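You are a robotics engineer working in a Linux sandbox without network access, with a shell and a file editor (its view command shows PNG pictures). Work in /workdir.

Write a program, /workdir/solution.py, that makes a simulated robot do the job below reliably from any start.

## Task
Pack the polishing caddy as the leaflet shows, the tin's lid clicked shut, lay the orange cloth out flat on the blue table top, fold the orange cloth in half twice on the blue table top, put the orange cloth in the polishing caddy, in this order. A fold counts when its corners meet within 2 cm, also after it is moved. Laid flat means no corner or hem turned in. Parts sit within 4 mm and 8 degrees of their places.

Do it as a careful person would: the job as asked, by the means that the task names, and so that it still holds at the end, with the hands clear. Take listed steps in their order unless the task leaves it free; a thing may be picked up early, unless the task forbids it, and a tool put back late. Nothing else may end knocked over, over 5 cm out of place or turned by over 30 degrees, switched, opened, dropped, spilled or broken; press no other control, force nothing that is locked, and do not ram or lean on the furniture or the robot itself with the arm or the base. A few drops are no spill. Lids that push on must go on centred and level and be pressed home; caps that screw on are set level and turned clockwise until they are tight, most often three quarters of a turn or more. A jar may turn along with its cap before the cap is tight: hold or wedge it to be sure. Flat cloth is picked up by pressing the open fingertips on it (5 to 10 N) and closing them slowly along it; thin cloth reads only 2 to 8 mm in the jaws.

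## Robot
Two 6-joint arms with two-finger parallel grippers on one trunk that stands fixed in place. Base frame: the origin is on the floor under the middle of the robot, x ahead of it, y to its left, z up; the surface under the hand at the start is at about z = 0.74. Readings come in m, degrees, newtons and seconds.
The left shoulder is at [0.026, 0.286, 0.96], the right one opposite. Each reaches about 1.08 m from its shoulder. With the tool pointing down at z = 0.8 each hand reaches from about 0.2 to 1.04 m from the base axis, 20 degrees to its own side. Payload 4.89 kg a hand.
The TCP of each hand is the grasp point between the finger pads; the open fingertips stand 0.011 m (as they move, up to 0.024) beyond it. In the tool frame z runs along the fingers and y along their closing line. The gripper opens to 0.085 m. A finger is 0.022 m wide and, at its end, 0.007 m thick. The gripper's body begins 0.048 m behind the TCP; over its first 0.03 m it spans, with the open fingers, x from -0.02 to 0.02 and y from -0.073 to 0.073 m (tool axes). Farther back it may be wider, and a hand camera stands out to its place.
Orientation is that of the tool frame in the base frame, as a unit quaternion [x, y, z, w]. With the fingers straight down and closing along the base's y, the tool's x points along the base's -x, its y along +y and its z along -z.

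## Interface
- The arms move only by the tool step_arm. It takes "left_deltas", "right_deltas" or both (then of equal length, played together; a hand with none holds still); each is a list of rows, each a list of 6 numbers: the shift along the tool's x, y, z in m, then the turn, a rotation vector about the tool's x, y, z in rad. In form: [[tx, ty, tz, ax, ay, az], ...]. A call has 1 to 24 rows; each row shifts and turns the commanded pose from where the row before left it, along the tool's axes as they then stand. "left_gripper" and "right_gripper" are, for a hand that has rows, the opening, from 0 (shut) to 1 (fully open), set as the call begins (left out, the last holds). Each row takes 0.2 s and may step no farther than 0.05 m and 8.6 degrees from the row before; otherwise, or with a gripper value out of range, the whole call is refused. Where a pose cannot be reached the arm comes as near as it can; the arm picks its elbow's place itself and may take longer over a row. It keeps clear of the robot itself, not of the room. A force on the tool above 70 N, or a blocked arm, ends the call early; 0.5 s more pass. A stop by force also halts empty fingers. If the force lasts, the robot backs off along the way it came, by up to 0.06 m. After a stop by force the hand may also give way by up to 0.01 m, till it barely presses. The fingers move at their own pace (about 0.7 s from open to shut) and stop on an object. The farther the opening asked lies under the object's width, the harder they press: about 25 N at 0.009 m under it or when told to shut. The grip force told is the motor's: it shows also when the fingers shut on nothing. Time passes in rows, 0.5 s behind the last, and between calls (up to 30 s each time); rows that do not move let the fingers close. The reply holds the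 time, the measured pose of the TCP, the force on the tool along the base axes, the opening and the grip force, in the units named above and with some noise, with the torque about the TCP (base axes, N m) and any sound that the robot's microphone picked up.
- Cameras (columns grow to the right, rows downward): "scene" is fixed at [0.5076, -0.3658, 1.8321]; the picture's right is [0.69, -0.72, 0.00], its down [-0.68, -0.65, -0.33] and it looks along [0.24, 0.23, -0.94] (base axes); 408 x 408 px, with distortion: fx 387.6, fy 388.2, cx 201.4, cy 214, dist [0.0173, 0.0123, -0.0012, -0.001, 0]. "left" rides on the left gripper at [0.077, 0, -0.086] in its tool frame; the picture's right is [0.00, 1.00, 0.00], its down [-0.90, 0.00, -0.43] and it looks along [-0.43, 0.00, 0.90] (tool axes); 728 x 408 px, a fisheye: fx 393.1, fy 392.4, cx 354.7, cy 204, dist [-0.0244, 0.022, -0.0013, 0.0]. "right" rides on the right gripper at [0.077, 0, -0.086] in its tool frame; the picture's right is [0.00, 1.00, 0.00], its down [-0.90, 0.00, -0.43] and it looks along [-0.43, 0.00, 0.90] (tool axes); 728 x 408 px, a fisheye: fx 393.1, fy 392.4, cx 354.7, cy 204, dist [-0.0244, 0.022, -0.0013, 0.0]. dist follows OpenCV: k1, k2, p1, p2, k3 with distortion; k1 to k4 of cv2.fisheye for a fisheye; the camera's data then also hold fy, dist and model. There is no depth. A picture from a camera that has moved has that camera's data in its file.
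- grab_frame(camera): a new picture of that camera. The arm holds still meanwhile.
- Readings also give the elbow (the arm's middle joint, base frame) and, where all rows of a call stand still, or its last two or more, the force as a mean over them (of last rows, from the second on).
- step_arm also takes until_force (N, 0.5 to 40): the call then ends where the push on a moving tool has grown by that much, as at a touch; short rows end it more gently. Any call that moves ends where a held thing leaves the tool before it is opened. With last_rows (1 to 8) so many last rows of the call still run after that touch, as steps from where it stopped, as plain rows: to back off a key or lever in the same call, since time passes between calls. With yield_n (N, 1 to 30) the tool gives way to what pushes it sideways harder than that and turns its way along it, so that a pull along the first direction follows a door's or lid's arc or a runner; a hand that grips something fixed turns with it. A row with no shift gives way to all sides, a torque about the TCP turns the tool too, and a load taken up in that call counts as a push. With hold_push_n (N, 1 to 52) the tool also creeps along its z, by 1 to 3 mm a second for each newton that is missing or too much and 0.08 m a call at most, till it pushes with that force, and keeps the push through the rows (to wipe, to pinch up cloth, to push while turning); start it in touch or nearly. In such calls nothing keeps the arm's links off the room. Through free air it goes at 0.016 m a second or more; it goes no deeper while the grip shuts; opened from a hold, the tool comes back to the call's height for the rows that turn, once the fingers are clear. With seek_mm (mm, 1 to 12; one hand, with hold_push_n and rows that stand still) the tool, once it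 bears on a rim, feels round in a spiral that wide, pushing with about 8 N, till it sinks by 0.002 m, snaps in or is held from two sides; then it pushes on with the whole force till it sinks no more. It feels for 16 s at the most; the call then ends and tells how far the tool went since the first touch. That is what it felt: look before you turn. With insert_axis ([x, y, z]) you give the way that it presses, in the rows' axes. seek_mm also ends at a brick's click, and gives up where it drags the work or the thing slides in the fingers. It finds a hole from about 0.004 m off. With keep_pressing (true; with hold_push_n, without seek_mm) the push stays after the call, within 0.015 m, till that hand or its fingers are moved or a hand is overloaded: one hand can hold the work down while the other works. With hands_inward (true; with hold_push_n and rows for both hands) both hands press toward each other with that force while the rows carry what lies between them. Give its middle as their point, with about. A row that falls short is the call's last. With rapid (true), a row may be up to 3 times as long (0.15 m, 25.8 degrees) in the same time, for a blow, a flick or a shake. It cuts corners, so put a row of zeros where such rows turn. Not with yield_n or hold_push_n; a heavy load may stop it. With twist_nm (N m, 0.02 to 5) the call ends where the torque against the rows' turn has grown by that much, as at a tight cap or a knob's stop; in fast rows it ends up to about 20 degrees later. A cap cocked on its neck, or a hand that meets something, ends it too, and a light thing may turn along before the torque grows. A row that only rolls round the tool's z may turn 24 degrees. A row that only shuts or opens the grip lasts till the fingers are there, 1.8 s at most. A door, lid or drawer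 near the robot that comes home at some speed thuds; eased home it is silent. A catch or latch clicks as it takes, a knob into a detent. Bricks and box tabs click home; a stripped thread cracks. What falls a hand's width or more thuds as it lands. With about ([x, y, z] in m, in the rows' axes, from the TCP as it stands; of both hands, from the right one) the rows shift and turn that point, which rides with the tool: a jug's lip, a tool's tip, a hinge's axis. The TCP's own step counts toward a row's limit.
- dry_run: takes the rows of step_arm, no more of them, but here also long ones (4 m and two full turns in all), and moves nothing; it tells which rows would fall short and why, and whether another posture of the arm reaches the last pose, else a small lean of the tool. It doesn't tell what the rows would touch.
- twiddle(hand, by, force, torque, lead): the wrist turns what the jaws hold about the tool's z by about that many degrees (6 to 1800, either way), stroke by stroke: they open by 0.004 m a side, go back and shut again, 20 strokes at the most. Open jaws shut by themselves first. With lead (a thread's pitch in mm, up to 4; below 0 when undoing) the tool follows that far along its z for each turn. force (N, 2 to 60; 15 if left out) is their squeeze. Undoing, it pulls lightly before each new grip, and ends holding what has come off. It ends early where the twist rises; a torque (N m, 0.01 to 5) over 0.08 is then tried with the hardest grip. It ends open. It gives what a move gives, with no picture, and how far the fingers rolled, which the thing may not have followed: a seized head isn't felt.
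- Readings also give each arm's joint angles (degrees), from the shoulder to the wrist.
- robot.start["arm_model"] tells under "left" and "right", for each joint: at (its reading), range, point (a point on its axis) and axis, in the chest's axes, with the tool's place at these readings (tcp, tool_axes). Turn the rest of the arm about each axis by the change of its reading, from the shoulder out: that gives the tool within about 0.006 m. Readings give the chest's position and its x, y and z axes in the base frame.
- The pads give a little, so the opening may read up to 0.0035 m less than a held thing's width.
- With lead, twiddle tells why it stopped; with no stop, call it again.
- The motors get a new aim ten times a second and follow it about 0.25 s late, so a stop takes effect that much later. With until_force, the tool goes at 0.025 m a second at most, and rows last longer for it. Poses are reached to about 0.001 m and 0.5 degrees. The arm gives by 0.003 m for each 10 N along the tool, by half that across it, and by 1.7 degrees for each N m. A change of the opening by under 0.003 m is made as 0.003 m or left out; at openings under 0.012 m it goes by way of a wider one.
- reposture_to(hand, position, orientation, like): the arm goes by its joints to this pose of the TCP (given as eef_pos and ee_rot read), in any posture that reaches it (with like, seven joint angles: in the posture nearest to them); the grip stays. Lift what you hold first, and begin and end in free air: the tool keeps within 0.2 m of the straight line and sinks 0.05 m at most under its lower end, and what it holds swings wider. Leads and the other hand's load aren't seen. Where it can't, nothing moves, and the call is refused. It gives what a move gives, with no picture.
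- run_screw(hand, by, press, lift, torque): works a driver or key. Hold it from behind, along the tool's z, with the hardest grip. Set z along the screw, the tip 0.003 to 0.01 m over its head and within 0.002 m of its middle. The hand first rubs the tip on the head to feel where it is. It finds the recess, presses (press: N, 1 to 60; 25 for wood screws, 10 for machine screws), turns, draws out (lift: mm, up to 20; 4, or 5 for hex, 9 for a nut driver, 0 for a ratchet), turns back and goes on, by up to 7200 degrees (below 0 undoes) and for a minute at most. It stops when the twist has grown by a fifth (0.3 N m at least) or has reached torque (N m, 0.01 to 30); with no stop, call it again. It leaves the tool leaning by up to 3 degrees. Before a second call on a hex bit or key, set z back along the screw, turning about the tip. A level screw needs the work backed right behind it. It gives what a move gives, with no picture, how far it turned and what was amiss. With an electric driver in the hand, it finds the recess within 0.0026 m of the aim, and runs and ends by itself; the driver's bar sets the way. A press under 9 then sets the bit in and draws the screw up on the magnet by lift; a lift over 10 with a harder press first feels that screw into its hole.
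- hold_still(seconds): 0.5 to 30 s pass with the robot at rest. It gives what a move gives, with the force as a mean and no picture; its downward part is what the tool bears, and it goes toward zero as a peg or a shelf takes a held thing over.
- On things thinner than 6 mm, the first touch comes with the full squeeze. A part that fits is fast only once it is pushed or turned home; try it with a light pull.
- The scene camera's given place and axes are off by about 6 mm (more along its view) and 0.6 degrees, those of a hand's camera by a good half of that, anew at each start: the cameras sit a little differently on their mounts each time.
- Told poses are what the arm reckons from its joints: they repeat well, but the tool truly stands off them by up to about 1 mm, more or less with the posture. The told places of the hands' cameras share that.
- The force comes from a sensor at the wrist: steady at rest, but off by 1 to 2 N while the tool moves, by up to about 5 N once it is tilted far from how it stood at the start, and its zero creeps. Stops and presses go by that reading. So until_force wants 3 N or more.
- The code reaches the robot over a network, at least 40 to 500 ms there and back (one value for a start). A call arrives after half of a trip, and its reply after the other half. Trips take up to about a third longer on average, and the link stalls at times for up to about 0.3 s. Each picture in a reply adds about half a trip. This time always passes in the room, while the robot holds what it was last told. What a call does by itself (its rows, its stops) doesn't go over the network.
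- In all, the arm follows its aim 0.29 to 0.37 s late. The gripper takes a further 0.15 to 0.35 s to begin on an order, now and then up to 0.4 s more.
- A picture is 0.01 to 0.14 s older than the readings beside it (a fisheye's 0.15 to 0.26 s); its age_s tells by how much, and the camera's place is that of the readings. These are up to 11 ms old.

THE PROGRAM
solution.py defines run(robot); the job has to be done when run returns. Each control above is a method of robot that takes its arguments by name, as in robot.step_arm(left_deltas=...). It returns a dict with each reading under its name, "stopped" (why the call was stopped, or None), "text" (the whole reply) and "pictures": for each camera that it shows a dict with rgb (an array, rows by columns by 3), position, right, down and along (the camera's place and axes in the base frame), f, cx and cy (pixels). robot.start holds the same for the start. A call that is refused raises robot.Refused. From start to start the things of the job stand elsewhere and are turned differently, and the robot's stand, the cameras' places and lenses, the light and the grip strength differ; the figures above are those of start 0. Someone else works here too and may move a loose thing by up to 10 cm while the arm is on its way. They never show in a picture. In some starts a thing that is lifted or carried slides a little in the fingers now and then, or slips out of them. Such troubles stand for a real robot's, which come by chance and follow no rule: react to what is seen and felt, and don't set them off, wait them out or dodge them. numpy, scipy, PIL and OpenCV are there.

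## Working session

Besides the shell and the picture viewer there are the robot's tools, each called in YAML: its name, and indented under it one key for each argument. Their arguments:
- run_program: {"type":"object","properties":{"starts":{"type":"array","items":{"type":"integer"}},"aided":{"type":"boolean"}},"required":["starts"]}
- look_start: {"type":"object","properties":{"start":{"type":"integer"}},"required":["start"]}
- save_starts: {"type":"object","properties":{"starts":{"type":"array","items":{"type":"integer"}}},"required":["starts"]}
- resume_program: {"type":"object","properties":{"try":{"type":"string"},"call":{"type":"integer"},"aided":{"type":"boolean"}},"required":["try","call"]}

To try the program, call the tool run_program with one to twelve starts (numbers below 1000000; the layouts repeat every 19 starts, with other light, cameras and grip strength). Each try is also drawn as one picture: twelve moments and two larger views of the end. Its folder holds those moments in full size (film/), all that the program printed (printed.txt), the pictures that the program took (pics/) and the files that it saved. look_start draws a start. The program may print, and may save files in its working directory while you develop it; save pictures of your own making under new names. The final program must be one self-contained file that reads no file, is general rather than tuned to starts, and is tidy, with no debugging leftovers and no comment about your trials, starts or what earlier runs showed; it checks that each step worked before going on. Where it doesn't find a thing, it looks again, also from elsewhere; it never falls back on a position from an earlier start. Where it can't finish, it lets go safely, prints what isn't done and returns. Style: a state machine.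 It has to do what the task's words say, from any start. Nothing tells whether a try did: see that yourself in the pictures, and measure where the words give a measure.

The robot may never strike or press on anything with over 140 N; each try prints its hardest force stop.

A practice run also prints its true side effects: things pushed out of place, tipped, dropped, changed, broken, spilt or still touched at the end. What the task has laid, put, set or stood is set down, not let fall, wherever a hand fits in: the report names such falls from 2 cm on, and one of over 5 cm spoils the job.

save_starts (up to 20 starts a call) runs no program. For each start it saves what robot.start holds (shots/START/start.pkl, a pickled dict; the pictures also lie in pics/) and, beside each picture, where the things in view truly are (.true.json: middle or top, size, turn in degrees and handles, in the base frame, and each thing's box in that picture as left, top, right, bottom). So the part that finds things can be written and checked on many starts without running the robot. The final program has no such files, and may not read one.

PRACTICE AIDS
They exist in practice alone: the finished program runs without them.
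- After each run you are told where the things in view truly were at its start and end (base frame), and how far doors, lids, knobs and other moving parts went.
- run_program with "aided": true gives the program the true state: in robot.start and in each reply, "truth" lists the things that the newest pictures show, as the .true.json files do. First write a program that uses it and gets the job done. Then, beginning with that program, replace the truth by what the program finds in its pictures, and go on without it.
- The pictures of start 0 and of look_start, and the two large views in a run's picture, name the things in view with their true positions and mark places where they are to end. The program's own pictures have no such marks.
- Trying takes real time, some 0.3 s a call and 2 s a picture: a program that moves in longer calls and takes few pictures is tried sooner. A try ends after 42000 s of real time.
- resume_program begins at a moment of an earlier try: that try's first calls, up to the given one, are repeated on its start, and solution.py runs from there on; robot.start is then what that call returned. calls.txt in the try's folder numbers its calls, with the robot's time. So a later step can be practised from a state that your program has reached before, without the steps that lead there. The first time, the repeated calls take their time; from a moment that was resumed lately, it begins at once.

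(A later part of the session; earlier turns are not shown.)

```bash
cd /workdir && cat src/motion.py src/job.py
```

```text
"""Packs the polishing caddy, lays the cloth flat, folds it twice and lays it in the caddy's tray."""
import re
from collections import Counter, namedtuple
from copy import copy
from itertools import combinations, product

import cv2
import numpy as np
from scipy.optimize import least_squares
from scipy.spatial.transform import Rotation

X, Y, Z = np.eye(3)
HANDS = ("left", "right")
TABLE = 0.74                      # height of the table top
FULL = 0.085                      # widest opening of the jaws
TIP = 0.0245                      # how far the shut fingertips stand beyond the TCP
DOWN = np.diag([-1.0, 1.0, -1.0])


class Trouble(Exception):
    """A step did not work out."""


# ---------------------------------------------------------------- geometry
# A pose is [x, y, z, yaw, lean_x, lean_y]: the TCP, the roll about the fingers and how many
# degrees the fingers lean from straight down toward the base's x and y.

def norm(v):
    return np.linalg.norm(v, axis=-1)


def unit(v):
    return np.asarray(v, float) / norm(v)


def at(v, z):
    return np.array([v[0], v[1], z], float)


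def flat(v):
    return at(v, 0.0)


def heading(v):
    return np.degrees(np.arctan2(v[1], v[0]))


def toward(angle):
    return np.array([np.cos(np.radians(angle)), np.sin(np.radians(angle)), 0.0])


def wrap(angle, period=360.0):
    return (angle + period / 2) % period - period / 2


def spin(degrees):
    return cv2.Rodrigues(np.radians(np.asarray(degrees, float)))[0]


def turn(angle):
    return spin(Z * angle)


def tip_reach(opening):
    """How far the fingertips stand beyond the TCP at this opening."""
    return TIP - 0.057 * (0.9956 - np.sqrt(1 - (opening / 0.114 - 0.094) ** 2))


def axes(pose):
    return spin([pose[5], -pose[4], 0.0]) @ turn(pose[3]) @ DOWN


def pose_at(point, yaw=0.0, lean=(0.0, 0.0), back=0.0):
    """The pose whose TCP stands `back` behind the point."""
    pose = np.array([*point, yaw, lean[0], lean[1]], float)
    pose[:3] -= axes(pose)[:, 2] * back
    return pose


def pose_of(point, frame, near_yaw, back=0.0):
    """As pose_at, for tool axes given as a matrix."""
    side = np.hypot(*frame[:2, 2])
    lean = frame[:2, 2] * np.degrees(np.arctan2(side, -frame[2, 2])) / max(side, 1e-9)
    yaw = heading((spin([-lean[1], lean[0], 0.0]) @ frame @ DOWN)[:, 0])
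    return pose_at(point, near_yaw + wrap(yaw - near_yaw), lean, back)


def leaning(point, yaw, lean, back=0.0):
    """A pose that leans about the closing line of the fingers."""
    return pose_at(point, yaw, toward(yaw) * lean, back)


def lean_of(pose):
    return pose[4:] @ toward(pose[3])[:2]


def shifted(pose, by):
    return np.r_[pose[:3] + by, pose[3:]]


def raised(pose, z):
    """The pose, lifted to the height z if it is lower."""
    return shifted(pose, Z * max(0.0, z - pose[2]))


def placed(points, pose):
    """From tool axes to the base frame."""
    return pose[:3] + points @ axes(pose).T


def box_points(xs, ys, zs):
    return np.stack(np.meshgrid(xs, ys, zs), -1).reshape(-1, 3)


def hand_points(opening):
    """Points on the outside of the fingers, the gripper, its camera and the wrist, in tool axes."""
    half, tip = opening / 2, tip_reach(opening)
    side = np.vstack([box_points([-0.011, 0, 0.011], [half, half + 0.008], [tip, tip - 0.018]),
                      box_points([-0.014, 0.014], [half, half + 0.02], [tip - 0.038]),
                      box_points([-0.02, 0, 0.02], [0.02, 0.035, 0.05 + half / 2], [-0.04, -0.07])])
    ring = np.array([toward(a) for a in range(0, 360, 30)])
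    return np.vstack([side, side * [1, -1, 1],
                      box_points([0.058, 0.077, 0.096], [-0.018, 0.018], [-0.068, -0.1]),
                      box_points([-0.06], [-0.025, 0.025], [-0.08, -0.13]),
                      *[ring * r - Z * z for r, z in ((0.04, 0.078), (0.045, 0.13), (0.06, 0.19), (0.065, 0.26))]])


def clearance(points, posts):
    """Least gap between points and upright posts, given as rows of x, y, radius and top."""
    if not len(posts):
        return 1.0
    beside = norm(points[:, None, :2] - posts[:, :2]) - posts[:, 2]
    return np.maximum(beside, points[:, None, 2] - posts[:, 3]).min()


# ---------------------------------------------------------------- the arms

BOWL = np.array([-Z] + [toward(a) * r - Z * np.sqrt(1 - r * r) for a in range(0, 360, 60) for r in (0.7, 1.0)])


class Reach:
    """Tells from the arm's model whether it can take a pose, and where its wrist then is."""

    def __init__(self, start, hand):
        model = start["arm_model"][hand]
        p, normal = np.array(model["point"]), np.array(model["axis"][1])
        span = lambda a, b: norm((a - b) - normal * ((a - b) @ normal))
        self.base = p[0] + start["chest position"]
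        self.offset, self.forearm_offset = (p[5] - p[0]) @ normal, (p[4] - p[0]) @ normal
        self.length = span(p[3], p[1]) + span(p[4], p[3])
        self.link = span(at(p[6], p[5][2]), p[5])
        self.hand = p[5][2] - model["tcp"][2]

    def posture(self, pose):
        """The wrist seen from the shoulder, the heading of the arm's plane and the way of the wrist's link."""
        z = axes(pose)[:, 2]
        wrist = pose[:3] - self.hand * z - self.base
        plane = heading(wrist) - np.degrees(np.arcsin(np.clip(self.offset / np.hypot(*wrist[:2]), -1, 1)))
        return wrist, plane, unit(-z[2] * toward(plane) + (z @ toward(plane)) * Z)

    def spare_length(self, wrist, plane, link):
        end = wrist - self.link * link
        return self.length - np.hypot(end @ toward(plane), end[2])

    def spare(self, pose):
        """Length that the arm has to spare at this pose; below zero as well if the wrist cannot roll so far."""
        x, _, z = axes(pose).T
        wrist, plane, link = self.posture(pose)
        roll = np.degrees(np.arctan2(np.cross(link, x) @ z, -link @ x))
        roll = pose[3] - plane + wrap(roll - pose[3] + plane)
        return min(self.spare_length(wrist, plane, link), (170 - abs(roll)) * 0.002, np.hypot(*wrist[:2]) - 0.22)

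    def nearest(self, pose):
        """The pose, drawn toward the shoulder if it is too far out."""
        lack = max(0.0, 0.015 - self.spare_length(*self.posture(pose)))
        return shifted(pose, unit(flat(self.base - pose[:3])) * lack * 1.2)

    def wrist_points(self, pose):
        """Points on the underside of the wrist's housings, which hang low when the hand is slanted."""
        wrist, plane, link = self.posture(pose)
        side = toward(plane + 90) * (self.forearm_offset - self.offset)
        end = wrist + self.base - self.link * link
        middles = np.array([end + side * k for k in (0.9, 0.45, 0.0)] + [end + link * self.link * k for k in (0.6, 1.2)])
        return np.vstack([(middles[:, None] + 0.05 * BOWL).reshape(-1, 3), end + side + 0.07 * BOWL])


class Arms:
    """Moves the hands through poses in the base frame and keeps the newest readings."""

    def __init__(self, robot):
        self.robot, self.last = robot, robot.start
        self.reach = {h: Reach(robot.start, h) for h in HANDS}
        self.aim = {h: np.zeros(6) for h in HANDS}
        self.aim = {h: self.measured(h) for h in HANDS}
        self.adrift = set()       # hands whose aim is only estimated, after a stop or a push
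        self.clicked = False

    def take(self, reply):
        self.last = reply
        self.clicked |= bool(re.search("heard:.*(snap|click)", reply["text"]))

    def measured(self, hand):
        frame = Rotation.from_quat(self.last[hand + "_ee_rot"]).as_matrix()
        return pose_of(self.last[hand + "_eef_pos"], frame, self.aim[hand][3])

    def force(self, hand):
        return np.array(self.last[hand + "_ft_force"])

    def width(self, hand):
        return self.last[hand + "_width"]

    def path(self, waypoints, step, angle):
        now = {h: self.aim[h] for h in waypoints[0]}
        path = {h: [] for h in now}
        for goal in waypoints:
            count = max(max(norm((goal[h] - now[h])[:3]) / step, norm((goal[h] - now[h])[3:]) / angle) for h in now)
            for h in now:
                path[h] += list(np.linspace(now[h], goal[h], max(1, int(np.ceil(count - 1e-6))) + 1)[1:])
            now = goal
        return path

    def rows(self, hand, poses):
        return [[*map(float, axes(a).T @ (b - a)[:3]), *map(float, Rotation.from_matrix(axes(a).T @ axes(b)).as_rotvec())]
                for a, b in zip([self.aim[hand]] + poses, poses)]

    def move(self, *waypoints, step=0.048, angle=8.0, grip=None, **options):
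        """Goes through waypoints ({hand: pose}). Returns False if the robot stopped it on the way."""
        path = self.path(waypoints, step, angle)
        for first in range(0, len(next(iter(path.values()))), 24):
            part = {h: poses[first:first + 24] for h, poses in path.items()}
            orders = {h + "_deltas": self.rows(h, poses) for h, poses in part.items()}
            if grip is not None:
                orders.update({h + "_gripper": float(np.clip(grip / FULL, 0, 1)) for h in part})
            self.take(self.robot.step_arm(**orders, **options))
            short = "out of reach" in self.last["text"]
            for h, poses in part.items():
                self.keep_track(h, poses[-1], short or self.last["stopped"], "hold_push_n" in options)
            if short:
                raise Trouble("an arm could not reach a pose")
            if self.last["stopped"]:
                return False
        return True

    def keep_track(self, hand, goal, cut_short, pushed):
        """Works out where the hand is commanded to be: a stop or a push leaves that off the goal."""
        self.aim[hand] = goal
        seen, give = self.measured(hand), 0.0003 * self.force(hand)
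        loaded = norm(self.force(hand)) > 3
        if cut_short:
            turned = norm((seen - goal)[3:]) > 1.5
            self.aim[hand] = shifted(seen if turned else np.r_[seen[:3], goal[3:]], -give * loaded)
            self.adrift.add(hand)
        elif pushed:
            along = axes(seen)[:, 2]
            self.aim[hand] = shifted(goal, along * (((seen - goal)[:3] - give) @ along))
            self.adrift.add(hand)

    def rest(self):
        """Waits till the hands are at rest; those in free air then take their aim from where they stand."""
        self.take(self.robot.hold_still(seconds=0.5))
        for hand in [h for h in self.adrift if norm(self.force(h)) < 3]:
            self.aim[hand] = np.r_[self.measured(hand)[:3], self.aim[hand][3:]]
            self.adrift.remove(hand)

    def go(self, *waypoints, **options):
        """A move through free air, which nothing should stop."""
        if not self.move(*waypoints, **options):
            raise Trouble(self.last["stopped"])

    def stay(self, hands, rows=1, **options):
        return self.move(*[{h: self.aim[h] for h in hands}] * rows, **options)

    def nudge(self, hands, by, **options):
        return self.move({h: shifted(self.aim[h], by) for h in hands}, **options)


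# ---------------------------------------------------------------- the whole job

MOST_STEPS, MOST_TROUBLES = 90, 10


class Job(Packing, Folding):
    """The state machine: each state is a method that returns the name of the next one, or None at the end."""

    def __init__(self, robot):
        super().__init__(robot)
        self.troubles, self.checks, self.stowed = 0, 0, False

    def let_everything_go(self):
        """Lowers what the hands hold till it rests, opens them and takes them up."""
        arms = self.arms
        for hand in HANDS:
            if self.grip is not None and hand == self.plan.hand or 0.001 < arms.width(hand) < 0.012:
                arms.nudge([hand], Z * min(0.0, TABLE + 0.012 - tip_of(arms.aim[hand])[2]), until_force=4, step=0.02)
        self.grip = None
        for hand in HANDS:
            arms.stay([hand], grip=min(FULL, arms.width(hand) + 0.025))
        for hand in HANDS:
            arms.move({hand: raised(arms.aim[hand], CRUISE)}, step=0.025)

    def recover(self):
        """Frees the hands after a step has failed, so that the work can go on from a new look at the table."""
        self.arms.rest()
        if self.grip is not None and not self.still_holding():
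            self.scene.parts.pop(self.name)
            self.grip = None
        if self.grip is not None and self.troubles % 3:
            return "set_down"
        self.let_everything_go()
        return "survey"

    def check_all(self):
        """Looks into the caddy, from more sides if need be, to see that everything is in its place."""
        scene, views, seen = self.scene, [], {TIN}
        self.checks += 1
        self.park("left")
        for yaw in (0, 70, -70):
            self.hop({"right": overlook(scene.caddy, 0.34, yaw)})
            views.append(self.look("right"))
            bare = copy(views[-1])
            bare.hide_colour("cloth")
            scene.update_caddy([bare])
            seen |= {name for name in PARTS if name not in seen and sure(fit_seat(views[-1:], scene.caddy, name), 0.65)}
            cloth = find_cloth(views, scene.caddy)
            scene.cloth = cloth or scene.cloth
            self.stowed = bool(cloth and has_shape(cloth, PACKET) and scene.in_tray(cloth.corners, 0.012))
            if self.stowed and len(seen) == len(PARTS):
                break
        scene.packed = [name for name in scene.packed if name in seen]
        return "fetch" if scene.loose() and self.checks < 3 else None

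    def undone(self):
        tasks = {f"the {name} is not in its place": name in self.scene.packed for name in PARTS}
        tasks.update({"the cloth is not laid flat": self.shape is not None, "the cloth is not folded twice": self.shape == PACKET,
                      "the cloth does not lie folded in the caddy": self.stowed})
        return [task for task, done in tasks.items() if not done]

    def run(self):
        state = "survey"
        for _ in range(MOST_STEPS):
            try:
                state = getattr(self, state)()
            except Exception as trouble:
                print(f"{state} failed: {trouble}")
                state, self.troubles = "recover", self.troubles + 1
            if state is None or self.troubles > MOST_TROUBLES:
                break
        try:
            if state is not None:
                self.let_everything_go()
            self.park(*HANDS)
        except (Trouble, self.robot.Refused) as trouble:
            print(f"The hands are not parked: {trouble}")
        print("Not done: " + "; ".join(self.undone()) + "." if self.undone() else "The job is done.")


def run(robot):
    Job(robot).run()
```

```bash
cd /workdir && cat src/scene.py; sed -n 1,80p dev/e13.py; cat tmp/ov.py; cat tmp/chk35.py; ls runs | tail -15
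```

```text
# ---------------------------------------------------------------- what is where

class Scene:
    """What is known of the things on the table."""

    def __init__(self):
        self.edge = self.caddy = self.cloth = None
        self.leaflet = np.zeros((0, 4))
        self.parts, self.packed = {}, []

    def loose(self):
        return [name for name in PARTS if name not in self.packed]

    def support(self, point):
        """The height at which a thing would stand at this point."""
        x, y, _ = flat(point - self.caddy) @ turn(self.caddy[2])
        if abs(x) < 0.11 and abs(y) < 0.14:
            return FLOOR if y < 0.07 else BLOCK
        return TABLE + 0.004 * (cv2.pointPolygonTest(self.cloth.corners[:, :2].astype(np.float32), tuple(point[:2]), False) > 0)

    def in_seat(self, name):
        place = self.parts.get(name, NOTHING)
        return abs(place.origin - seat(self.caddy, name)).max() < 0.0048 and upright(place)

    def place_caddy(self, found):
        self.caddy = at(found.origin, heading(found.frame[:, 0]))
        self.parts.update({name: Fit(seat(self.caddy, name), np.eye(3), 0, 0) for name in self.packed})

    def update_caddy(self, views):
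        """Takes the caddy's place from these pictures. False if they do not show it."""
        for view, name in product(views, self.packed):
            view.hide(body(name, self.parts[name]))
        if self.caddy is None:
            found = find_caddy(views, self.edge, self.packed)
        else:
            found = fit_caddy(views, self.caddy, self.packed)
            if not sure(found, 0.66):
                maybe_filled = self.packed + self.loose()[:1]
                found = max(found, find_caddy(views, self.edge, maybe_filled, self.caddy), key=lambda f: f.count * f.share ** 2)
        if sure(found):
            self.place_caddy(found)
        return sure(found)

    def update_part(self, views, name):
        """Takes a loose part's place from these pictures. False if they do not show it."""
        searches = [(lambda: fit_seat(views, self.caddy, name), 0.48, name == self.loose()[0]),
                    (lambda: refit(views, name, self.parts[name]), 0.72, name in self.parts),
                    (lambda: find_part(views, name, self), 0.6, True)]
        for search, share, fitting in searches:
            found = search() if fitting else NOTHING
            if sure(found, share):
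                self.parts[name] = found
                return True
        return False

    def tray_rim(self):
        return outline(on_caddy(self.caddy, rectangle(-0.1075, 0.1075, -0.138, 0.0685, RIM)), 0.006)

    def in_tray(self, points, slack):
        offsets = (points - on_caddy(self.caddy, [0, TRAY, 0])) @ turn(self.caddy[2])
        return (abs(offsets[..., :2]) < np.add([0.105, 0.101], slack)).all()

    def posts(self, *but):
        """Everything that the hands keep clear of, but for the things named."""
        rows = [self.leaflet]
        for name, place in self.parts.items():
            if name not in but:
                radius, axis = PARTS[name].width / 2, place.frame[:, 2]
                line = np.linspace(place.origin, place.origin + axis * PARTS[name].height, 5)
                rows.append(as_posts(line + Z * radius * norm(axis[:2]), radius))
        if "caddy" not in but:
            block = outline(on_caddy(self.caddy, rectangle(-0.105, 0.105, 0.075, 0.135, BLOCK - 0.002)))
            rows += [as_posts(self.tray_rim(), 0.002), as_posts(block, 0.005)]
        if "cloth" not in but:
            rows.append(as_posts(outline(self.cloth.corners + Z * 0.003), 0.003))
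        return np.vstack(rows)

    def bare_spots(self, name, room):
        """Places on the table with this much room around them, those on the part's way to its well first."""
        posts, found = self.posts(name), []
        for spot in box_points(self.edge + np.arange(0.06, 0.37, 0.03), np.arange(-0.45, 0.46, 0.03), [TABLE]):
            gap = clearance(spot[None], posts)
            if gap > room and self.support(spot) == TABLE:
                way = norm(spot - self.parts[name].origin) + norm(spot - seat(self.caddy, name))
                found.append((way + 0.01 / min(gap - room + 0.02, 0.06), spot))
        return [spot for _, spot in sorted(found, key=lambda pair: pair[0])]


# ---------------------------------------------------------------- looking and getting about

OTHER = {"left": "right", "right": "left"}
PARK = {"left": pose_at([0.42, 0.58, 1.0]), "right": pose_at([0.50, -0.45, 1.0])}
CRUISE = TABLE + 0.19             # a hand at this height passes over everything but the leaflet


def overlook(point, height, yaw, lean=0):
    """The pose at which a hand's camera, this far from a point of the table, has it in the middle of its free view."""
    pose = leaning(at(point, TABLE), yaw, lean)
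    return shifted(pose, -axes(pose) @ [0.077 - 0.34 * height, 0, height - 0.086])


class Worker:
    """What all the steps share."""

    def __init__(self, robot):
        self.robot, self.arms, self.scene = robot, Arms(robot), Scene()
        self.cameras = {}         # for each hand, its camera's mount and gains

    def look(self, hand, hide=True):
        self.arms.rest()
        view = View(self.robot.grab_frame(camera=hand)["pictures"][hand], **self.cameras.get(hand, {}))
        if hide:
            view.hide_fingers(self.arms.measured(hand), self.arms.width(hand))
        return view

    def gap(self, hand, pose, hull, posts):
        """Room between the posts and the hand with its wrist, and between the table and the wrist."""
        wrist = self.arms.reach[hand].wrist_points(pose)
        near = posts[norm(posts[:, :2] - pose[:2]) < 0.5]
        over_table = np.maximum(wrist[:, 2] - TABLE, self.scene.edge - wrist[:, 0])
        return min(clearance(np.vstack([placed(hull, pose), wrist]), near), over_table.min())

    def margin(self, waypoints, opening, *but):
        """The least room or spare reach on the way through these waypoints."""
        hull, posts = hand_points(opening), self.scene.posts("cloth", *but)
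        return min(min(self.arms.reach[h].spare(pose), self.gap(h, pose, hull, posts)) for w in waypoints for h, pose in w.items())

    def hop(self, goals, grip=FULL):
        """Takes empty hands up, across and down to new poses."""
        arms = self.arms
        above = lambda poses: {h: arms.reach[h].nearest(raised(pose, CRUISE)) for h, pose in poses.items()}
        low = {h: arms.aim[h] for h in goals if arms.aim[h][2] < CRUISE - 0.005}
        if low:
            arms.go(above(low))
        arms.go(above(goals), grip=grip)
        if any(pose[2] < CRUISE for pose in goals.values()):
            arms.go(goals, step=0.025)

    def park(self, *hands):
        away = [h for h in hands if norm(self.arms.aim[h] - PARK[h]) > 0.01]
        if away:
            self.hop({h: PARK[h] for h in away})

    def view_cloth(self, middle, height, yaw):
        """Finds the cloth with the left hand's camera, from more sides if some of it is out of sight."""
        views = []
        self.park("right")
        for rise, twist in ((0.0, 0), (0.04, 0), (0.04, 60), (0.08, -60)):
            self.hop({"left": overlook(middle, min(height + rise, 0.5), yaw + twist)})
            views.append(self.look("left"))
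            cloth = find_cloth(views, middle)
            if cloth and cloth.whole:
                self.scene.cloth = cloth
                return cloth
            if cloth:
                middle = cloth.corners.mean(0)
        raise Trouble("the cloth is not in sight")

SIDE = 0.316
class Job:
    def __init__(s,robot,V):
        s.robot=robot; s.arms=Arms(robot); s.V=V; s.edge=robot.T['blue table top_top']['top'][0]-0.40
        s.lane=max(0.13,0.56-s.edge); s.y1=0.04
    def cl(s,tag,cam=None):
        if cam: s.robot.tag=tag; s.robot.grab_frame(camera=cam)
        c=s.robot.T['orange cloth']; C=np.array(c['own_corners'])
        log(tag,'own',c['own_corners'],'open',c['lies_open'],'top',c['top_z'],'out',[p[:2] for p in c['corners']],'gap',int(1000*max(norm(a-b) for a in C for b in C)))
        return C,np.array(c['corners'])
    def clear(s):
        A=s.arms; P=sorted([np.array(s.robot.T[n]['centre']) for n in PARTS if n in s.robot.T],key=lambda p:-p[1]); W=[]; lim=s.lane+0.40
        for p in P:
            if p[0]>s.edge+0.46 or p[1]>lim or A.reach['left'].spare(pose_at(at(p-Y*0.05,0.88)))<0.005: continue
            a=pose_at(at(p-Y*0.05,TABLE+0.006),90,back=TIP); b=shifted(a,Y*(lim+0.02-p[1])); b[0]=min(b[0],0.85)
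            W+=[shifted(a,Z*0.11),a,b,shifted(b,Z*0.11)]
        for i in range(0,len(W),4): A.move(*[{'left':w} for w in W[i:i+4]],grip=0.018,step=0.035)
        A.move({'left':pose_at([s.edge+0.2,s.lane-0.1,1.02]),'right':pose_at([s.edge+0.15,-0.25,1.0])},grip=FULL)
    def pinch(s,sites,opening,force,roll=0.0):
        """sites: hand -> (middle, closing direction, yaw)"""
        A=s.arms; hands=list(sites)
        P={h:pose_at(at(p,TABLE+0.001),near+wrap(heading(n)-90-near,180),n[:2]*roll,tip_reach(opening)) for h,(p,n,near) in sites.items()}
        A.go(*[{h:shifted(p,Z*dz) for h,p in P.items()} for dz in(0.07,0.02,0.004)],grip=opening)
        A.stay(hands,4,hold_push_n=force)
        A.nudge(hands,Z*(TIP-tip_reach(opening))/2,grip=0); A.stay(hands,2)
        held={h:(at(tip_of(A.measured(h)),TABLE+0.002),P[h][3]) for h in hands}
        A.nudge(hands,Z*0.03,step=0.015); A.settle(hands)
        middle=np.mean([p for p,_ in held.values()],0)
        return middle,lambda c,angle=0,lean=(0,0):{h:pose_at(c+turn(angle)@flat(p-middle),yaw+angle,lean[h] if isinstance(lean,dict) else lean,TIP) for h,(p,yaw) in held.items()}
    def release(s,back,away):
        A=s.arms; line={h:axes(A.aim[h])[:,1]*np.sign(axes(A.aim[h])[:,1]@back) for h in HANDS}
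        A.go(*[{h:shifted(A.aim[h],line[h]*0.015*min(1,k/3)) for h in HANDS} for k in range(1,6)],grip=0.03)
        A.go({h:shifted(A.aim[h],-back*away+Z*0.02) for h in HANDS},{h:shifted(A.aim[h],-back*(away+0.01)+Z*0.08) for h in HANDS},step=0.015)
    def spread(s):
        A=s.arms; C,O=s.cl('heap','left'); a,d=C[0],C[3]; u=unit(flat(d-a)); v=unit(flat(C[1]-a))
        mid,hold=s.pinch({'right':(a+u*0.015+v*0.012,v,0),'left':(d-u*0.015+v*0.012,v,0)},0.04,6,0.6)
        angle=90-heading(u); L=0.276; xe=max(s.edge+0.03,0.45)+0.032; y0=0.08
        hang=np.array([xe+L+0.03,y0,TABLE+L+0.03]); c1=at(mid+v*0.07-X*0.08*(s.edge>0.43),TABLE+0.27)
        A.go(hold(c1,angle*0.15),*[hold(c1+(hang-c1)*t,angle*(0.15+0.85*t),(28*t,0)) for t in np.linspace(0,1,13)[1:]],step=0.03)
        A.go(*[hold(np.array([xe+0.03*h/L+h*h/L,y0,TABLE+0.008+h]),angle,(28,0)) for h in np.linspace(L,0,18)],step=0.035)
        s.release(X,0.03)
        A.go({'left':pose_at([xe+0.10,y0+0.03,1.10],0,(-5,0)),'right':pose_at([xe+0.06,y0-0.30,1.0],60)},grip=FULL)
        s.cl('flat','right')
        return s.cl('flat','left')
    def fold1(s,C):
        A=s.arms; V=s.V; e=unit(flat(C[2]+C[3]-C[0]-C[1])); n=np.cross(e,Z); w=0.05
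        mid,hold=s.pinch({'right':((C[0]+C[1])/2+e*0.015+n*V['dr'],n,90),'left':((C[2]+C[3])/2-e*0.015+n*V['dl'],n,90)},w,8)
        L=0.156-w/2; A.go(hold(mid+Z*(L+0.04)),step=0.025); s.cl('up1')
        x0=max(s.edge+0.03,0.40); end=np.array([x0+0.16,s.y1-0.05+L+0.008,TABLE]); a=-heading(e); drag=0.04; h0=0.012
        A.go(hold(end-Y*(L+drag+0.02)+Z*(L+0.035),a,(0,-16)),step=0.025); A.stay(HANDS,2)
        A.go(hold(end-Y*(L+drag)+Z*(L+0.004),a,(0,-16)),*[hold(end-Y*(drag*(h/L)**3+h*h/L)+Z*(h0+h*(1-h0/L)),a,{k:(0,-(t+(16-t)*h/L)) for k,t in zip(HANDS,V['lay'])}) for h in np.linspace(L,0,14)[1:]],step=0.025)
        s.release(-Y,0.01)
        A.go({'right':pose_at([x0,s.y1-0.14,0.92],60,(0,10)),'left':pose_at([x0+0.17,s.y1+0.16,0.95],45)},grip=FULL)
        A.go({'right':pose_at([x0,s.y1-0.17,0.90],130,(0,45)),'left':pose_at([x0+0.16,s.y1+0.06,1.02],80)})
        return s.cl('fold1','left')
    def press(s,pose,opening,force):
        A=s.arms; A.go(*[{'left':shifted(pose,Z*dz)} for dz in(0.06,0.02,0.012)],grip=opening); A.stay(['left'],2)
        zero=A.force('left')[2]
        A.move({'left':shifted(pose,-Z*0.004)},until_force=3,step=0.004)
        A.stay(['left'],2,hold_push_n=max(1,force+zero))
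        return max(1,force+zero)
    def pull(s,O):
        A=s.arms; V=s.V; N,F=ends(O); e=unit(flat(F.sum(0)-N.sum(0))); a=-heading(e); p=N.mean(0)+e*V['at']
        push=s.press(pose_at(at(p,TABLE+0.003),-a,back=tip_reach(FULL)),FULL,V['f1'])
        goal=shifted(A.aim['left'],X*(s.edge-V['over']+V['at']-p[0])+Y*(s.lane+0.078-p[1])); goal[3]+=a
        A.go({'left':goal},{'left':goal},step=0.012,hold_push_n=push); A.nudge(['left'],Z*0.06,step=0.02)
        A.go({'left':pose_at([s.edge+0.15,s.lane+0.09,1.02],80),'right':pose_at([s.edge+0.03,s.lane-0.17,0.90],150,(0,50))}); A.settle(['left'])
        C,O2=s.cl('slid','left'); N2,F2=ends(O2)
        return F2-(F-N)@turn(heading(F2.sum(0)-N2.sum(0))+a).T,F2
    def clamp(s,poses,opening,drop):
        A=s.arms; hands=list(poses); ahead={h:unit(flat(axes(p)[:,2])) for h,p in poses.items()}
        low={h:shifted(parted(p,opening),-Z*drop) for h,p in poses.items()}
        A.go({h:shifted(low[h],-ahead[h]*0.05+Z*0.12) for h in hands},{h:shifted(low[h],-ahead[h]*0.045) for h in hands},grip=opening)
        s.cl('pre')
        A.go(low,step=0.012); s.cl('low')
        A.go({h:parted(p,opening) for h,p in poses.items()},step=0.008); s.cl('raised')
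        for w in(0.042,0.026,0.013,0.0):
            A.go({h:parted(p,max(w,0.003)) for h,p in poses.items()},grip=w)
        A.stay(hands,2)
"""rectified picture of the cloth with the true own corners: ov.py TAG RUN/START ..."""
import sys,glob,re,pickle,cv2,numpy as np
sys.path.insert(0,'/workdir'); import solution as S
def load(p):
    d=pickle.load(open(p,'rb')); d['rgb']=cv2.imread(p[:-4]+'.png')[...,::-1]
    return d,S.View(d,d.get('mount',np.zeros(6)),d.get('gains',np.ones(3)))
if __name__=='__main__':
  ims=[]
  for rs in sys.argv[2:]:
    r,s=rs.split('/'); P=sorted(glob.glob(f'/workdir/runs/{r}_start{s}/p*_{sys.argv[1]}_*.pkl'),key=lambda s:int(re.search(r'/p(\d+)_',s)[1]))
    d,v=load(P[-1]); c=d['all']['orange cloth']; m=np.array(c['centre']); g=S.ground(m[0]-.11,m[0]+.11,m[1]-.11,m[1]+.11,.0005,.746)
    im=np.ascontiguousarray((v.sample(v.rgb,g)*255).clip(0,255).astype(np.uint8)[...,::-1])
    for k,C in zip('ABCD',c['own_corners']):
        q=v.on_plane(v.pixels(np.array([C])),.746)[0]; p=tuple(int(x) for x in (q-g[0,0])[:2]/.0005); cv2.circle(im,p,2,(255,0,0),-1); cv2.putText(im,k,(p[0]+4,p[1]),0,.45,(255,255,255),1)
    cv2.putText(im,rs,(4,430),0,.6,(0,255,255),1); ims.append(im[:440,:440])
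  while len(ims)%4: ims.append(ims[0]*0)
  cv2.imwrite('/workdir/tmp/m.png',np.vstack([np.hstack(ims[i:i+4]) for i in range(0,len(ims),4)]))
import numpy as np
from itertools import combinations
D = {
300: ([0.714,-0.298],-34,[[0.716,-0.172],[0.764,-0.205],[0.807,-0.233],[0.845,-0.259]],[[0.659,-0.228,0.749],[0.663,-0.232,0.747],[0.646,-0.235,0.748],[0.669,-0.222,0.749]],[0.695,-0.321]),
301: ([0.788,-0.351],21,[[0.685,-0.278],[0.742,-0.256],[0.789,-0.238],[0.832,-0.222]],[[0.7,-0.341,0.75],[0.697,-0.34,0.748],[0.698,-0.333,0.747],[0.708,-0.332,0.745]],[0.788,-0.388]),
302: ([0.7,-0.493],166,[[0.745,-0.61],[0.685,-0.597],[0.635,-0.586],[0.592,-0.575]],[[0.653,-0.378,0.749],[0.652,-0.375,0.747],[0.656,-0.37,0.746],[0.653,-0.38,0.745]],[0.706,-0.459]),
303: ([0.67,-0.399],-25,[[0.651,-0.274],[0.705,-0.3],[0.75,-0.321],[0.792,-0.34]],[[0.613,-0.333,0.75],[0.616,-0.33,0.749],[0.62,-0.324,0.747],[0.623,-0.327,0.746]],[0.644,-0.427]),
304: ([0.774,-0.425],73,[[0.655,-0.46],[0.67,-0.403],[0.685,-0.353],[0.698,-0.312]],[[0.715,-0.481,0.749],[0.713,-0.483,0.747],[0.71,-0.478,0.746],[0.714,-0.478,0.745]],[0.809,-0.447]),
305: ([0.7,-0.378],6,[[0.619,-0.282],[0.68,-0.274],[0.731,-0.268],[0.776,-0.264]],[[0.622,-0.35,0.75],[0.621,-0.345,0.748],[0.624,-0.339,0.747],[0.628,-0.341,0.745]],[0.697,-0.413]),
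306: ([0.623,-0.321],49,[[0.499,-0.305],[0.538,-0.259],[0.571,-0.221],[0.602,-0.188]],[[0.548,-0.342,0.75],[0.545,-0.34,0.749],[0.539,-0.348,0.747],[0.542,-0.346,0.745]],[0.646,-0.349]),
307: ([0.593,-0.405],-18,[[0.56,-0.282],[0.616,-0.302],[0.665,-0.317],[0.708,-0.332]],[[0.532,-0.345,0.75],[0.532,-0.343,0.748],[0.536,-0.338,0.747],[0.539,-0.34,0.745]],[0.575,-0.436]),
308: ([0.63,-0.284],142,[[0.622,-0.409],[0.573,-0.374],[0.534,-0.342],[0.497,-0.314]],[[0.627,-0.144,0.747],[0.63,-0.14,0.745],[0.65,-0.143,0.747],[0.652,-0.147,0.745]],[0.647,-0.243]),
309: ([0.564,-0.451],170,[[0.615,-0.565],[0.555,-0.555],[0.505,-0.547],[0.461,-0.54]],[[0.502,-0.349,0.749],[0.501,-0.349,0.748],[0.506,-0.339,0.747],[0.507,-0.344,0.745]],[0.567,-0.42]),
310: ([0.649,-0.295],158,[[0.676,-0.417],[0.618,-0.396],[0.571,-0.377],[0.53,-0.361]],[[0.621,-0.174,0.75],[0.621,-0.169,0.748],[0.624,-0.163,0.746],[0.626,-0.167,0.745]],[0.658,-0.262]),
311: ([0.816,-0.272],93,[[0.717,-0.346],[0.711,-0.287],[0.71,-0.236],[0.706,-0.19]],[[0.923,-0.199,0.754],[0.928,-0.197,0.752],[0.928,-0.183,0.749],[0.923,-0.179,0.746]],[0.849,-0.261]),
}
W = np.array([[-.07,.1055],[-.01,.1055],[.041,.1055],[.0865,.1055]])
for s,(c,yaw,parts,cor,mid) in D.items():
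    a=np.radians(yaw); R=np.array([[np.cos(a),-np.sin(a)],[np.sin(a),np.cos(a)]])
    loc=(np.array(parts)-c)@R
    cor=np.array(cor)
    g={f"{i}{j}":round(1000*np.linalg.norm(cor[i]-cor[j]),1) for i,j in combinations(range(4),2)}
    print(s,"wells",np.round(1000*np.linalg.norm(loc-W,axis=1),1),"max gap",max(g.values()),g,"cloth mid",np.round(1000*((np.array(mid)-c)@R-[0,-.035])),"corner",np.round(1000*((cor[:,:2].mean(0)-c)@R-[0,-.035])))
034_start117
034_start94
034_start96
035_start300
035_start301
035_start302
035_start303
035_start304
035_start305
035_start306
035_start307
035_start308
035_start309
035_start310
035_start311
```

```bash
cd /workdir && sed -n 1,110p src/packing.py; cat src/pack.py; sed -n 225,286p src/vision.py
```

```text
# ---------------------------------------------------------------- packing
# A grip is [x, y, z, lean]: where the part's foot is in tool axes, and at what lean of the hand it stands upright.

Plan = namedtuple("Plan", "cost hand pick put next")
YAWS = range(-195, 226, 15)
TOUR = ((0.54, 0.0, 1.02, 0), (0.62, -0.07, 1.04, 80), (0.72, 0.0, 1.07, 0), (0.62, 0.07, 1.04, -80), (0.54, 0.0, 0.93, 0))
NUDGES = [0 * X] + [toward(angle) * far for far in (0.0013, 0.0026) for angle in (0, 180, 60, 240, 120, 300)]


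def grasp(name, place, yaw, lean, share):
    """The pose at which the pads close on the part's axis (at this share of it if it lies), with the fingertips clear."""
    part, axis = PARTS[name], place.frame[:, 2]
    corner, cosine = 0.011 * abs(np.sin(np.radians(lean))), np.cos(np.radians(lean))
    if axis[2] > 0.7:
        pad = min(0.018, (part.height - part.grip) / 2)
        along = part.grip + corner + pad * cosine
    else:
        pad, along = min(0.018, (part.width / 2 - 0.002 - corner) / cosine), part.height * share
    return leaning(place.origin + axis * along, yaw, lean, tip_reach(part.width) - pad)


def grip_of(pose, place):
    x, _, z = place.frame[:, 2] @ axes(pose)
    return np.r_[(place.origin - pose[:3]) @ axes(pose), np.degrees(np.arctan2(-x, -z))]


def held_place(pose, grip):
    return Fit(placed(grip[:3], pose), axes(pose) @ axes(leaning(Z, 0, grip[3])).T, 0, 0)


def fit_held(view, name, pose, grip, loose):
    """Fits a part in the hand. loose is about the middle of the pads, in level axes that are turned with the hand."""
    part, place, level = PARTS[name], held_place(pose, grip), turn(pose[3])
    pads = placed(Z * (tip_reach(part.width) - min(0.018, (part.height - part.grip) / 2)), pose)
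    origin, frame = (place.origin - pads) @ level, level.T @ place.frame
    pieces = [piece._replace(points=origin + piece.points @ frame.T) for piece in SHAPES[name]]
    found = max((fit([view], pieces, pads - Z * slid, level, loose, (14, 8, 4, 2)) for slid in (0, 2 * loose[2], 4 * loose[2])),
                key=lambda found: found.count)
    return found._replace(origin=found.origin + found.frame @ origin, frame=found.frame @ frame)


def carrying(grip, foot, yaw, lean):
    pose = leaning(foot, yaw, lean)
    return shifted(pose, -axes(pose) @ grip[:3])


class Packing(Worker):
    """The steps that put the tin, its lid and the bottles in their wells."""

    def __init__(self, robot):
        super().__init__(robot)
        self.tours, self.misses = 0, Counter()
        self.name = self.opening = self.spare = self.plan = self.grip = self.grip_error = None

    # -------- planning

    def cheapest(self, hand, poses, opening, near_yaw, foot):
        """Of some poses for holding the part at foot, the one with most room for the least turn, and what it costs."""
        but = (LID, TIN) if self.name == LID and foot[2] > BLOCK else (self.name,)
        hull, posts, reach, best = hand_points(opening), self.scene.posts(*but), self.arms.reach[hand], (np.inf, None)
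        for pose in sorted(poses, key=lambda p: abs(p[3] - near_yaw)):
            cost = abs(pose[3] - near_yaw) / 90 + max(0, -pose[4]) / 10
            if cost + 0.6 < best[0] and min(reach.spare(pose), reach.spare(shifted(pose, Z * 0.11))) > self.spare:
                gap = self.gap(hand, pose, hull, posts)
                if gap > 0.002 and cost + 0.02 / min(gap, 0.03) < best[0]:
                    best = cost + 0.02 / min(gap, 0.03), pose
        return best

    def best_put(self, hand, grip, foot, near_yaw, lying=None):
        """The best pose for putting the part there: upright, or else, at the lean `lying`, with its cap toward the robot."""
        poses = [carrying(grip, foot, yaw, grip[3] if lying is None else lying) for yaw in YAWS]
        if lying is not None:
            poses = [pose for pose in poses if held_place(pose, grip).frame[0, 2] < -0.9]
        return self.cheapest(hand, poses, PARTS[self.name].width + 0.012, near_yaw, foot)

    def picks(self, hand):
        """The best pose for taking the part, for each way of holding it."""
        place, found = self.scene.parts[self.name], []
        if place.frame[2, 2] > 0.9:
            choices = [(lean, YAWS, [0]) for lean in (0, 10, -10, 20, -20, 30, -30, 42)]
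        else:
            ways = [heading(place.frame[:, 2]) + np.array([-360, 0, 360]) + flip for flip in (0, -180)]
            choices = product((0, 20, -20, 42, -42, 52, -52), ways, [(0.42, 0.28, 0.56, 0.15)])
        for lean, yaws, shares in choices:
            for share in shares:
                poses = [grasp(self.name, place, yaw, lean, share) for yaw in yaws if YAWS[0] <= yaw <= YAWS[-1]]
                cost, pose = self.cheapest(hand, poses, self.opening, 10, place.origin)
                if pose is not None:
                    found.append((cost, pose, grip_of(pose, place)))
                    break
        return found

    def best_plan(self, hand, picks, foot, next_step, most_lean=None):
        best = Plan(np.inf, hand, None, None, next_step)
        for cost, pick, grip in picks:
            lean = lean_of(pick) if most_lean is None else grip[3]
            if cost + abs(lean) / 6 < best.cost and abs(lean) <= (most_lean or 25):
                more, put = self.best_put(hand, grip, foot, pick[3] / 2, lean if most_lean is None else None)
                best = min(best, Plan(cost + more + abs(lean) / 6, hand, pick, put, next_step), key=lambda plan: plan.cost)
        return best

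    def within_reach(self, hand, spots):
        return [spot for spot in spots if self.arms.reach[hand].spare(pose_at(at(spot, CRUISE))) > 0.02]

    def plans(self):
        """Straight to the well if the right hand can do that; else first to a spot where the part is easier to take."""
        scene, radius = self.scene, PARTS[self.name].width / 2
        picks = {hand: self.picks(hand) for hand in HANDS}


# ---------------------------------------------------------------- the things

# width, height: of the part; grip: height of the fingertips over its foot; well: where it goes along the row
Part = namedtuple("Part", "width height grip well")
PARTS = {"wax tin": Part(0.054, 0.034, 0.020, -0.070),         # in the leaflet's order
         "wax tin lid": Part(0.056, 0.013, 0.002, -0.070),
         "polish bottle": Part(0.038, 0.096, 0.034, -0.010),
         "tire shine bottle": Part(0.032, 0.086, 0.029, 0.041),
         "glass cleaner bottle": Part(0.026, 0.076, 0.028, 0.0865)}
TIN, LID = list(PARTS)[:2]
WELL_ROW, TRAY = 0.1055, -0.035   # the caddy's own y of its wells and of its tray's middle
FLOOR, BLOCK, RIM = TABLE + 0.004, TABLE + 0.020, TABLE + 0.030
CLOTH = 0.312                     # length of the cloth's sides


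def on_caddy(caddy, points):
    """From the caddy's own x and y, and a height, to the base frame. caddy is [x, y, yaw]."""
    return np.asarray(points, float) @ turn(caddy[2]).T + flat(caddy)


def seat(caddy, name):
    return on_caddy(caddy, [PARTS[name].well, WELL_ROW, FLOOR + (0.0235 if name == LID else 0.0)])


def outline(corners, gap=0.012):
    return np.vstack([np.linspace(a, b, int(norm(b - a) / gap) + 2) for a, b in zip(corners, np.roll(corners, -1, 0))])


def rectangle(x0, x1, y0, y1, z):
    return np.array([[x0, y0, z], [x1, y0, z], [x1, y1, z], [x0, y1, z]])


def as_posts(points, radius):
    return np.insert(np.reshape(points, (-1, 3)), 2, radius, axis=1)
    for i, (piece, rim) in enumerate(zip(pieces, rims)):
        runs = np.roll(rim, -1, 0) - rim
        ends = np.cumsum(norm(runs))
        marks = np.arange(0.001, ends[-1], max(0.002, ends[-1] / 150))
        k = np.searchsorted(ends, marks)
        points, ways = rim[k] + runs[k] * (1 - (ends[k] - marks) / norm(runs[k]))[:, None], runs[k] / norm(runs[k])[:, None]
        keep = np.ones(len(points), bool)
        for j, (other, hull) in enumerate(zip(pieces, map(drawn, rims))):
            if piece.solid and other.solid and (j > i or j < i and other.colour == piece.colour):
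                inward = (np.roll(hull, -1, 0) - hull)[:, ::-1] * [-1, 1]
                keep &= ((drawn(points)[:, None] - hull) * inward / norm(inward)[:, None]).sum(-1).min(1) < -0.004
        if piece.colour and keep.any():
            yield piece.colour, points[keep], ways[keep]


def edges(view, colour, pixels, normals, span):
    """How far along each outward normal the colour ends, and whether it clearly does."""
    steps = np.arange(-span - 2, span + 2.1, 0.5)
    line = pixels[:, None] + normals[:, None] * steps[:, None]
    rgb, inside = remap(view.rgb, line), remap(view.mask(colour), line)
    steep, ending = norm(rgb[:, 6:-2] - rgb[:, 2:-6]), np.clip(inside[:, :-8] - inside[:, 8:], 0, 1)
    steps, rows = steps[4:-4], np.arange(len(pixels))
    best = np.argmax(np.sqrt(steep) * ending * np.exp(-0.5 * (steps / span) ** 2), 1)
    weights = (steep / (steep[rows, best, None] + 1e-6)) ** 4 * (abs(steps - steps[best, None]) <= 1.5) + 1e-9
    hidden = remap(view.clear.astype(np.float32), line[:, len(line[0]) // 2 + np.array([-4, 4])]).min(1) < 0.99
    return weights @ steps / weights.sum(1), (ending[rows, best] > 0.45) & ~hidden, ~hidden


def fit(views, pieces, origin, frame, loose, spans=(10, 5, 3, 2)):
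    """Moves a shape till its outlines lie on edges in the pictures.

    loose tells how far it may be off along (m) and about (degrees) its own x, y and z.
    """
    free, loose = np.flatnonzero(loose), np.array(loose, float)
    guess, good, seen = np.zeros(len(free)), 0, 0

    def moved(scaled):
        change = np.zeros(6)
        change[free] = scaled * loose[free]
        return origin + frame @ change[:3], frame @ spin(change[3:])

    def misfit(scaled):
        o, f = moved(scaled)
        return np.concatenate([((view.pixels(o + p @ f.T) - aim) * n).sum(1) for view, p, aim, n in found] + [scaled])

    for span in spans:
        (o, f), found, seen = moved(guess), [], 0
        for view in views:
            for colour, points, ways in contours(view, pieces, o, f):
                pixels = view.pixels(o + points @ f.T)
                along = view.pixels(o + (points + 1e-4 * ways) @ f.T) - pixels
                normals = along[:, ::-1] * [1, -1] / (norm(along)[:, None] + 1e-12)
                offsets, clear, in_sight = edges(view, colour, pixels, normals, span)
                found.append((view, points[clear], (pixels + normals * offsets[:, None])[clear], normals[clear]))
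                seen += in_sight.sum()
        if sum(len(f[1]) for f in found) < 10:
            return Fit(o, f, 0.0, 0)
        result = least_squares(misfit, guess, loss="cauchy", f_scale=max(0.7, span / 4), xtol=1e-3, ftol=1e-4)
        if abs(result.x).max() > 15:
            return Fit(o, f, 0.0, 0)
        guess, good = result.x, int((abs(result.fun[:-len(free)]) < 1.3).sum())
    return Fit(*moved(guess), good / max(seen, 1), good)
```

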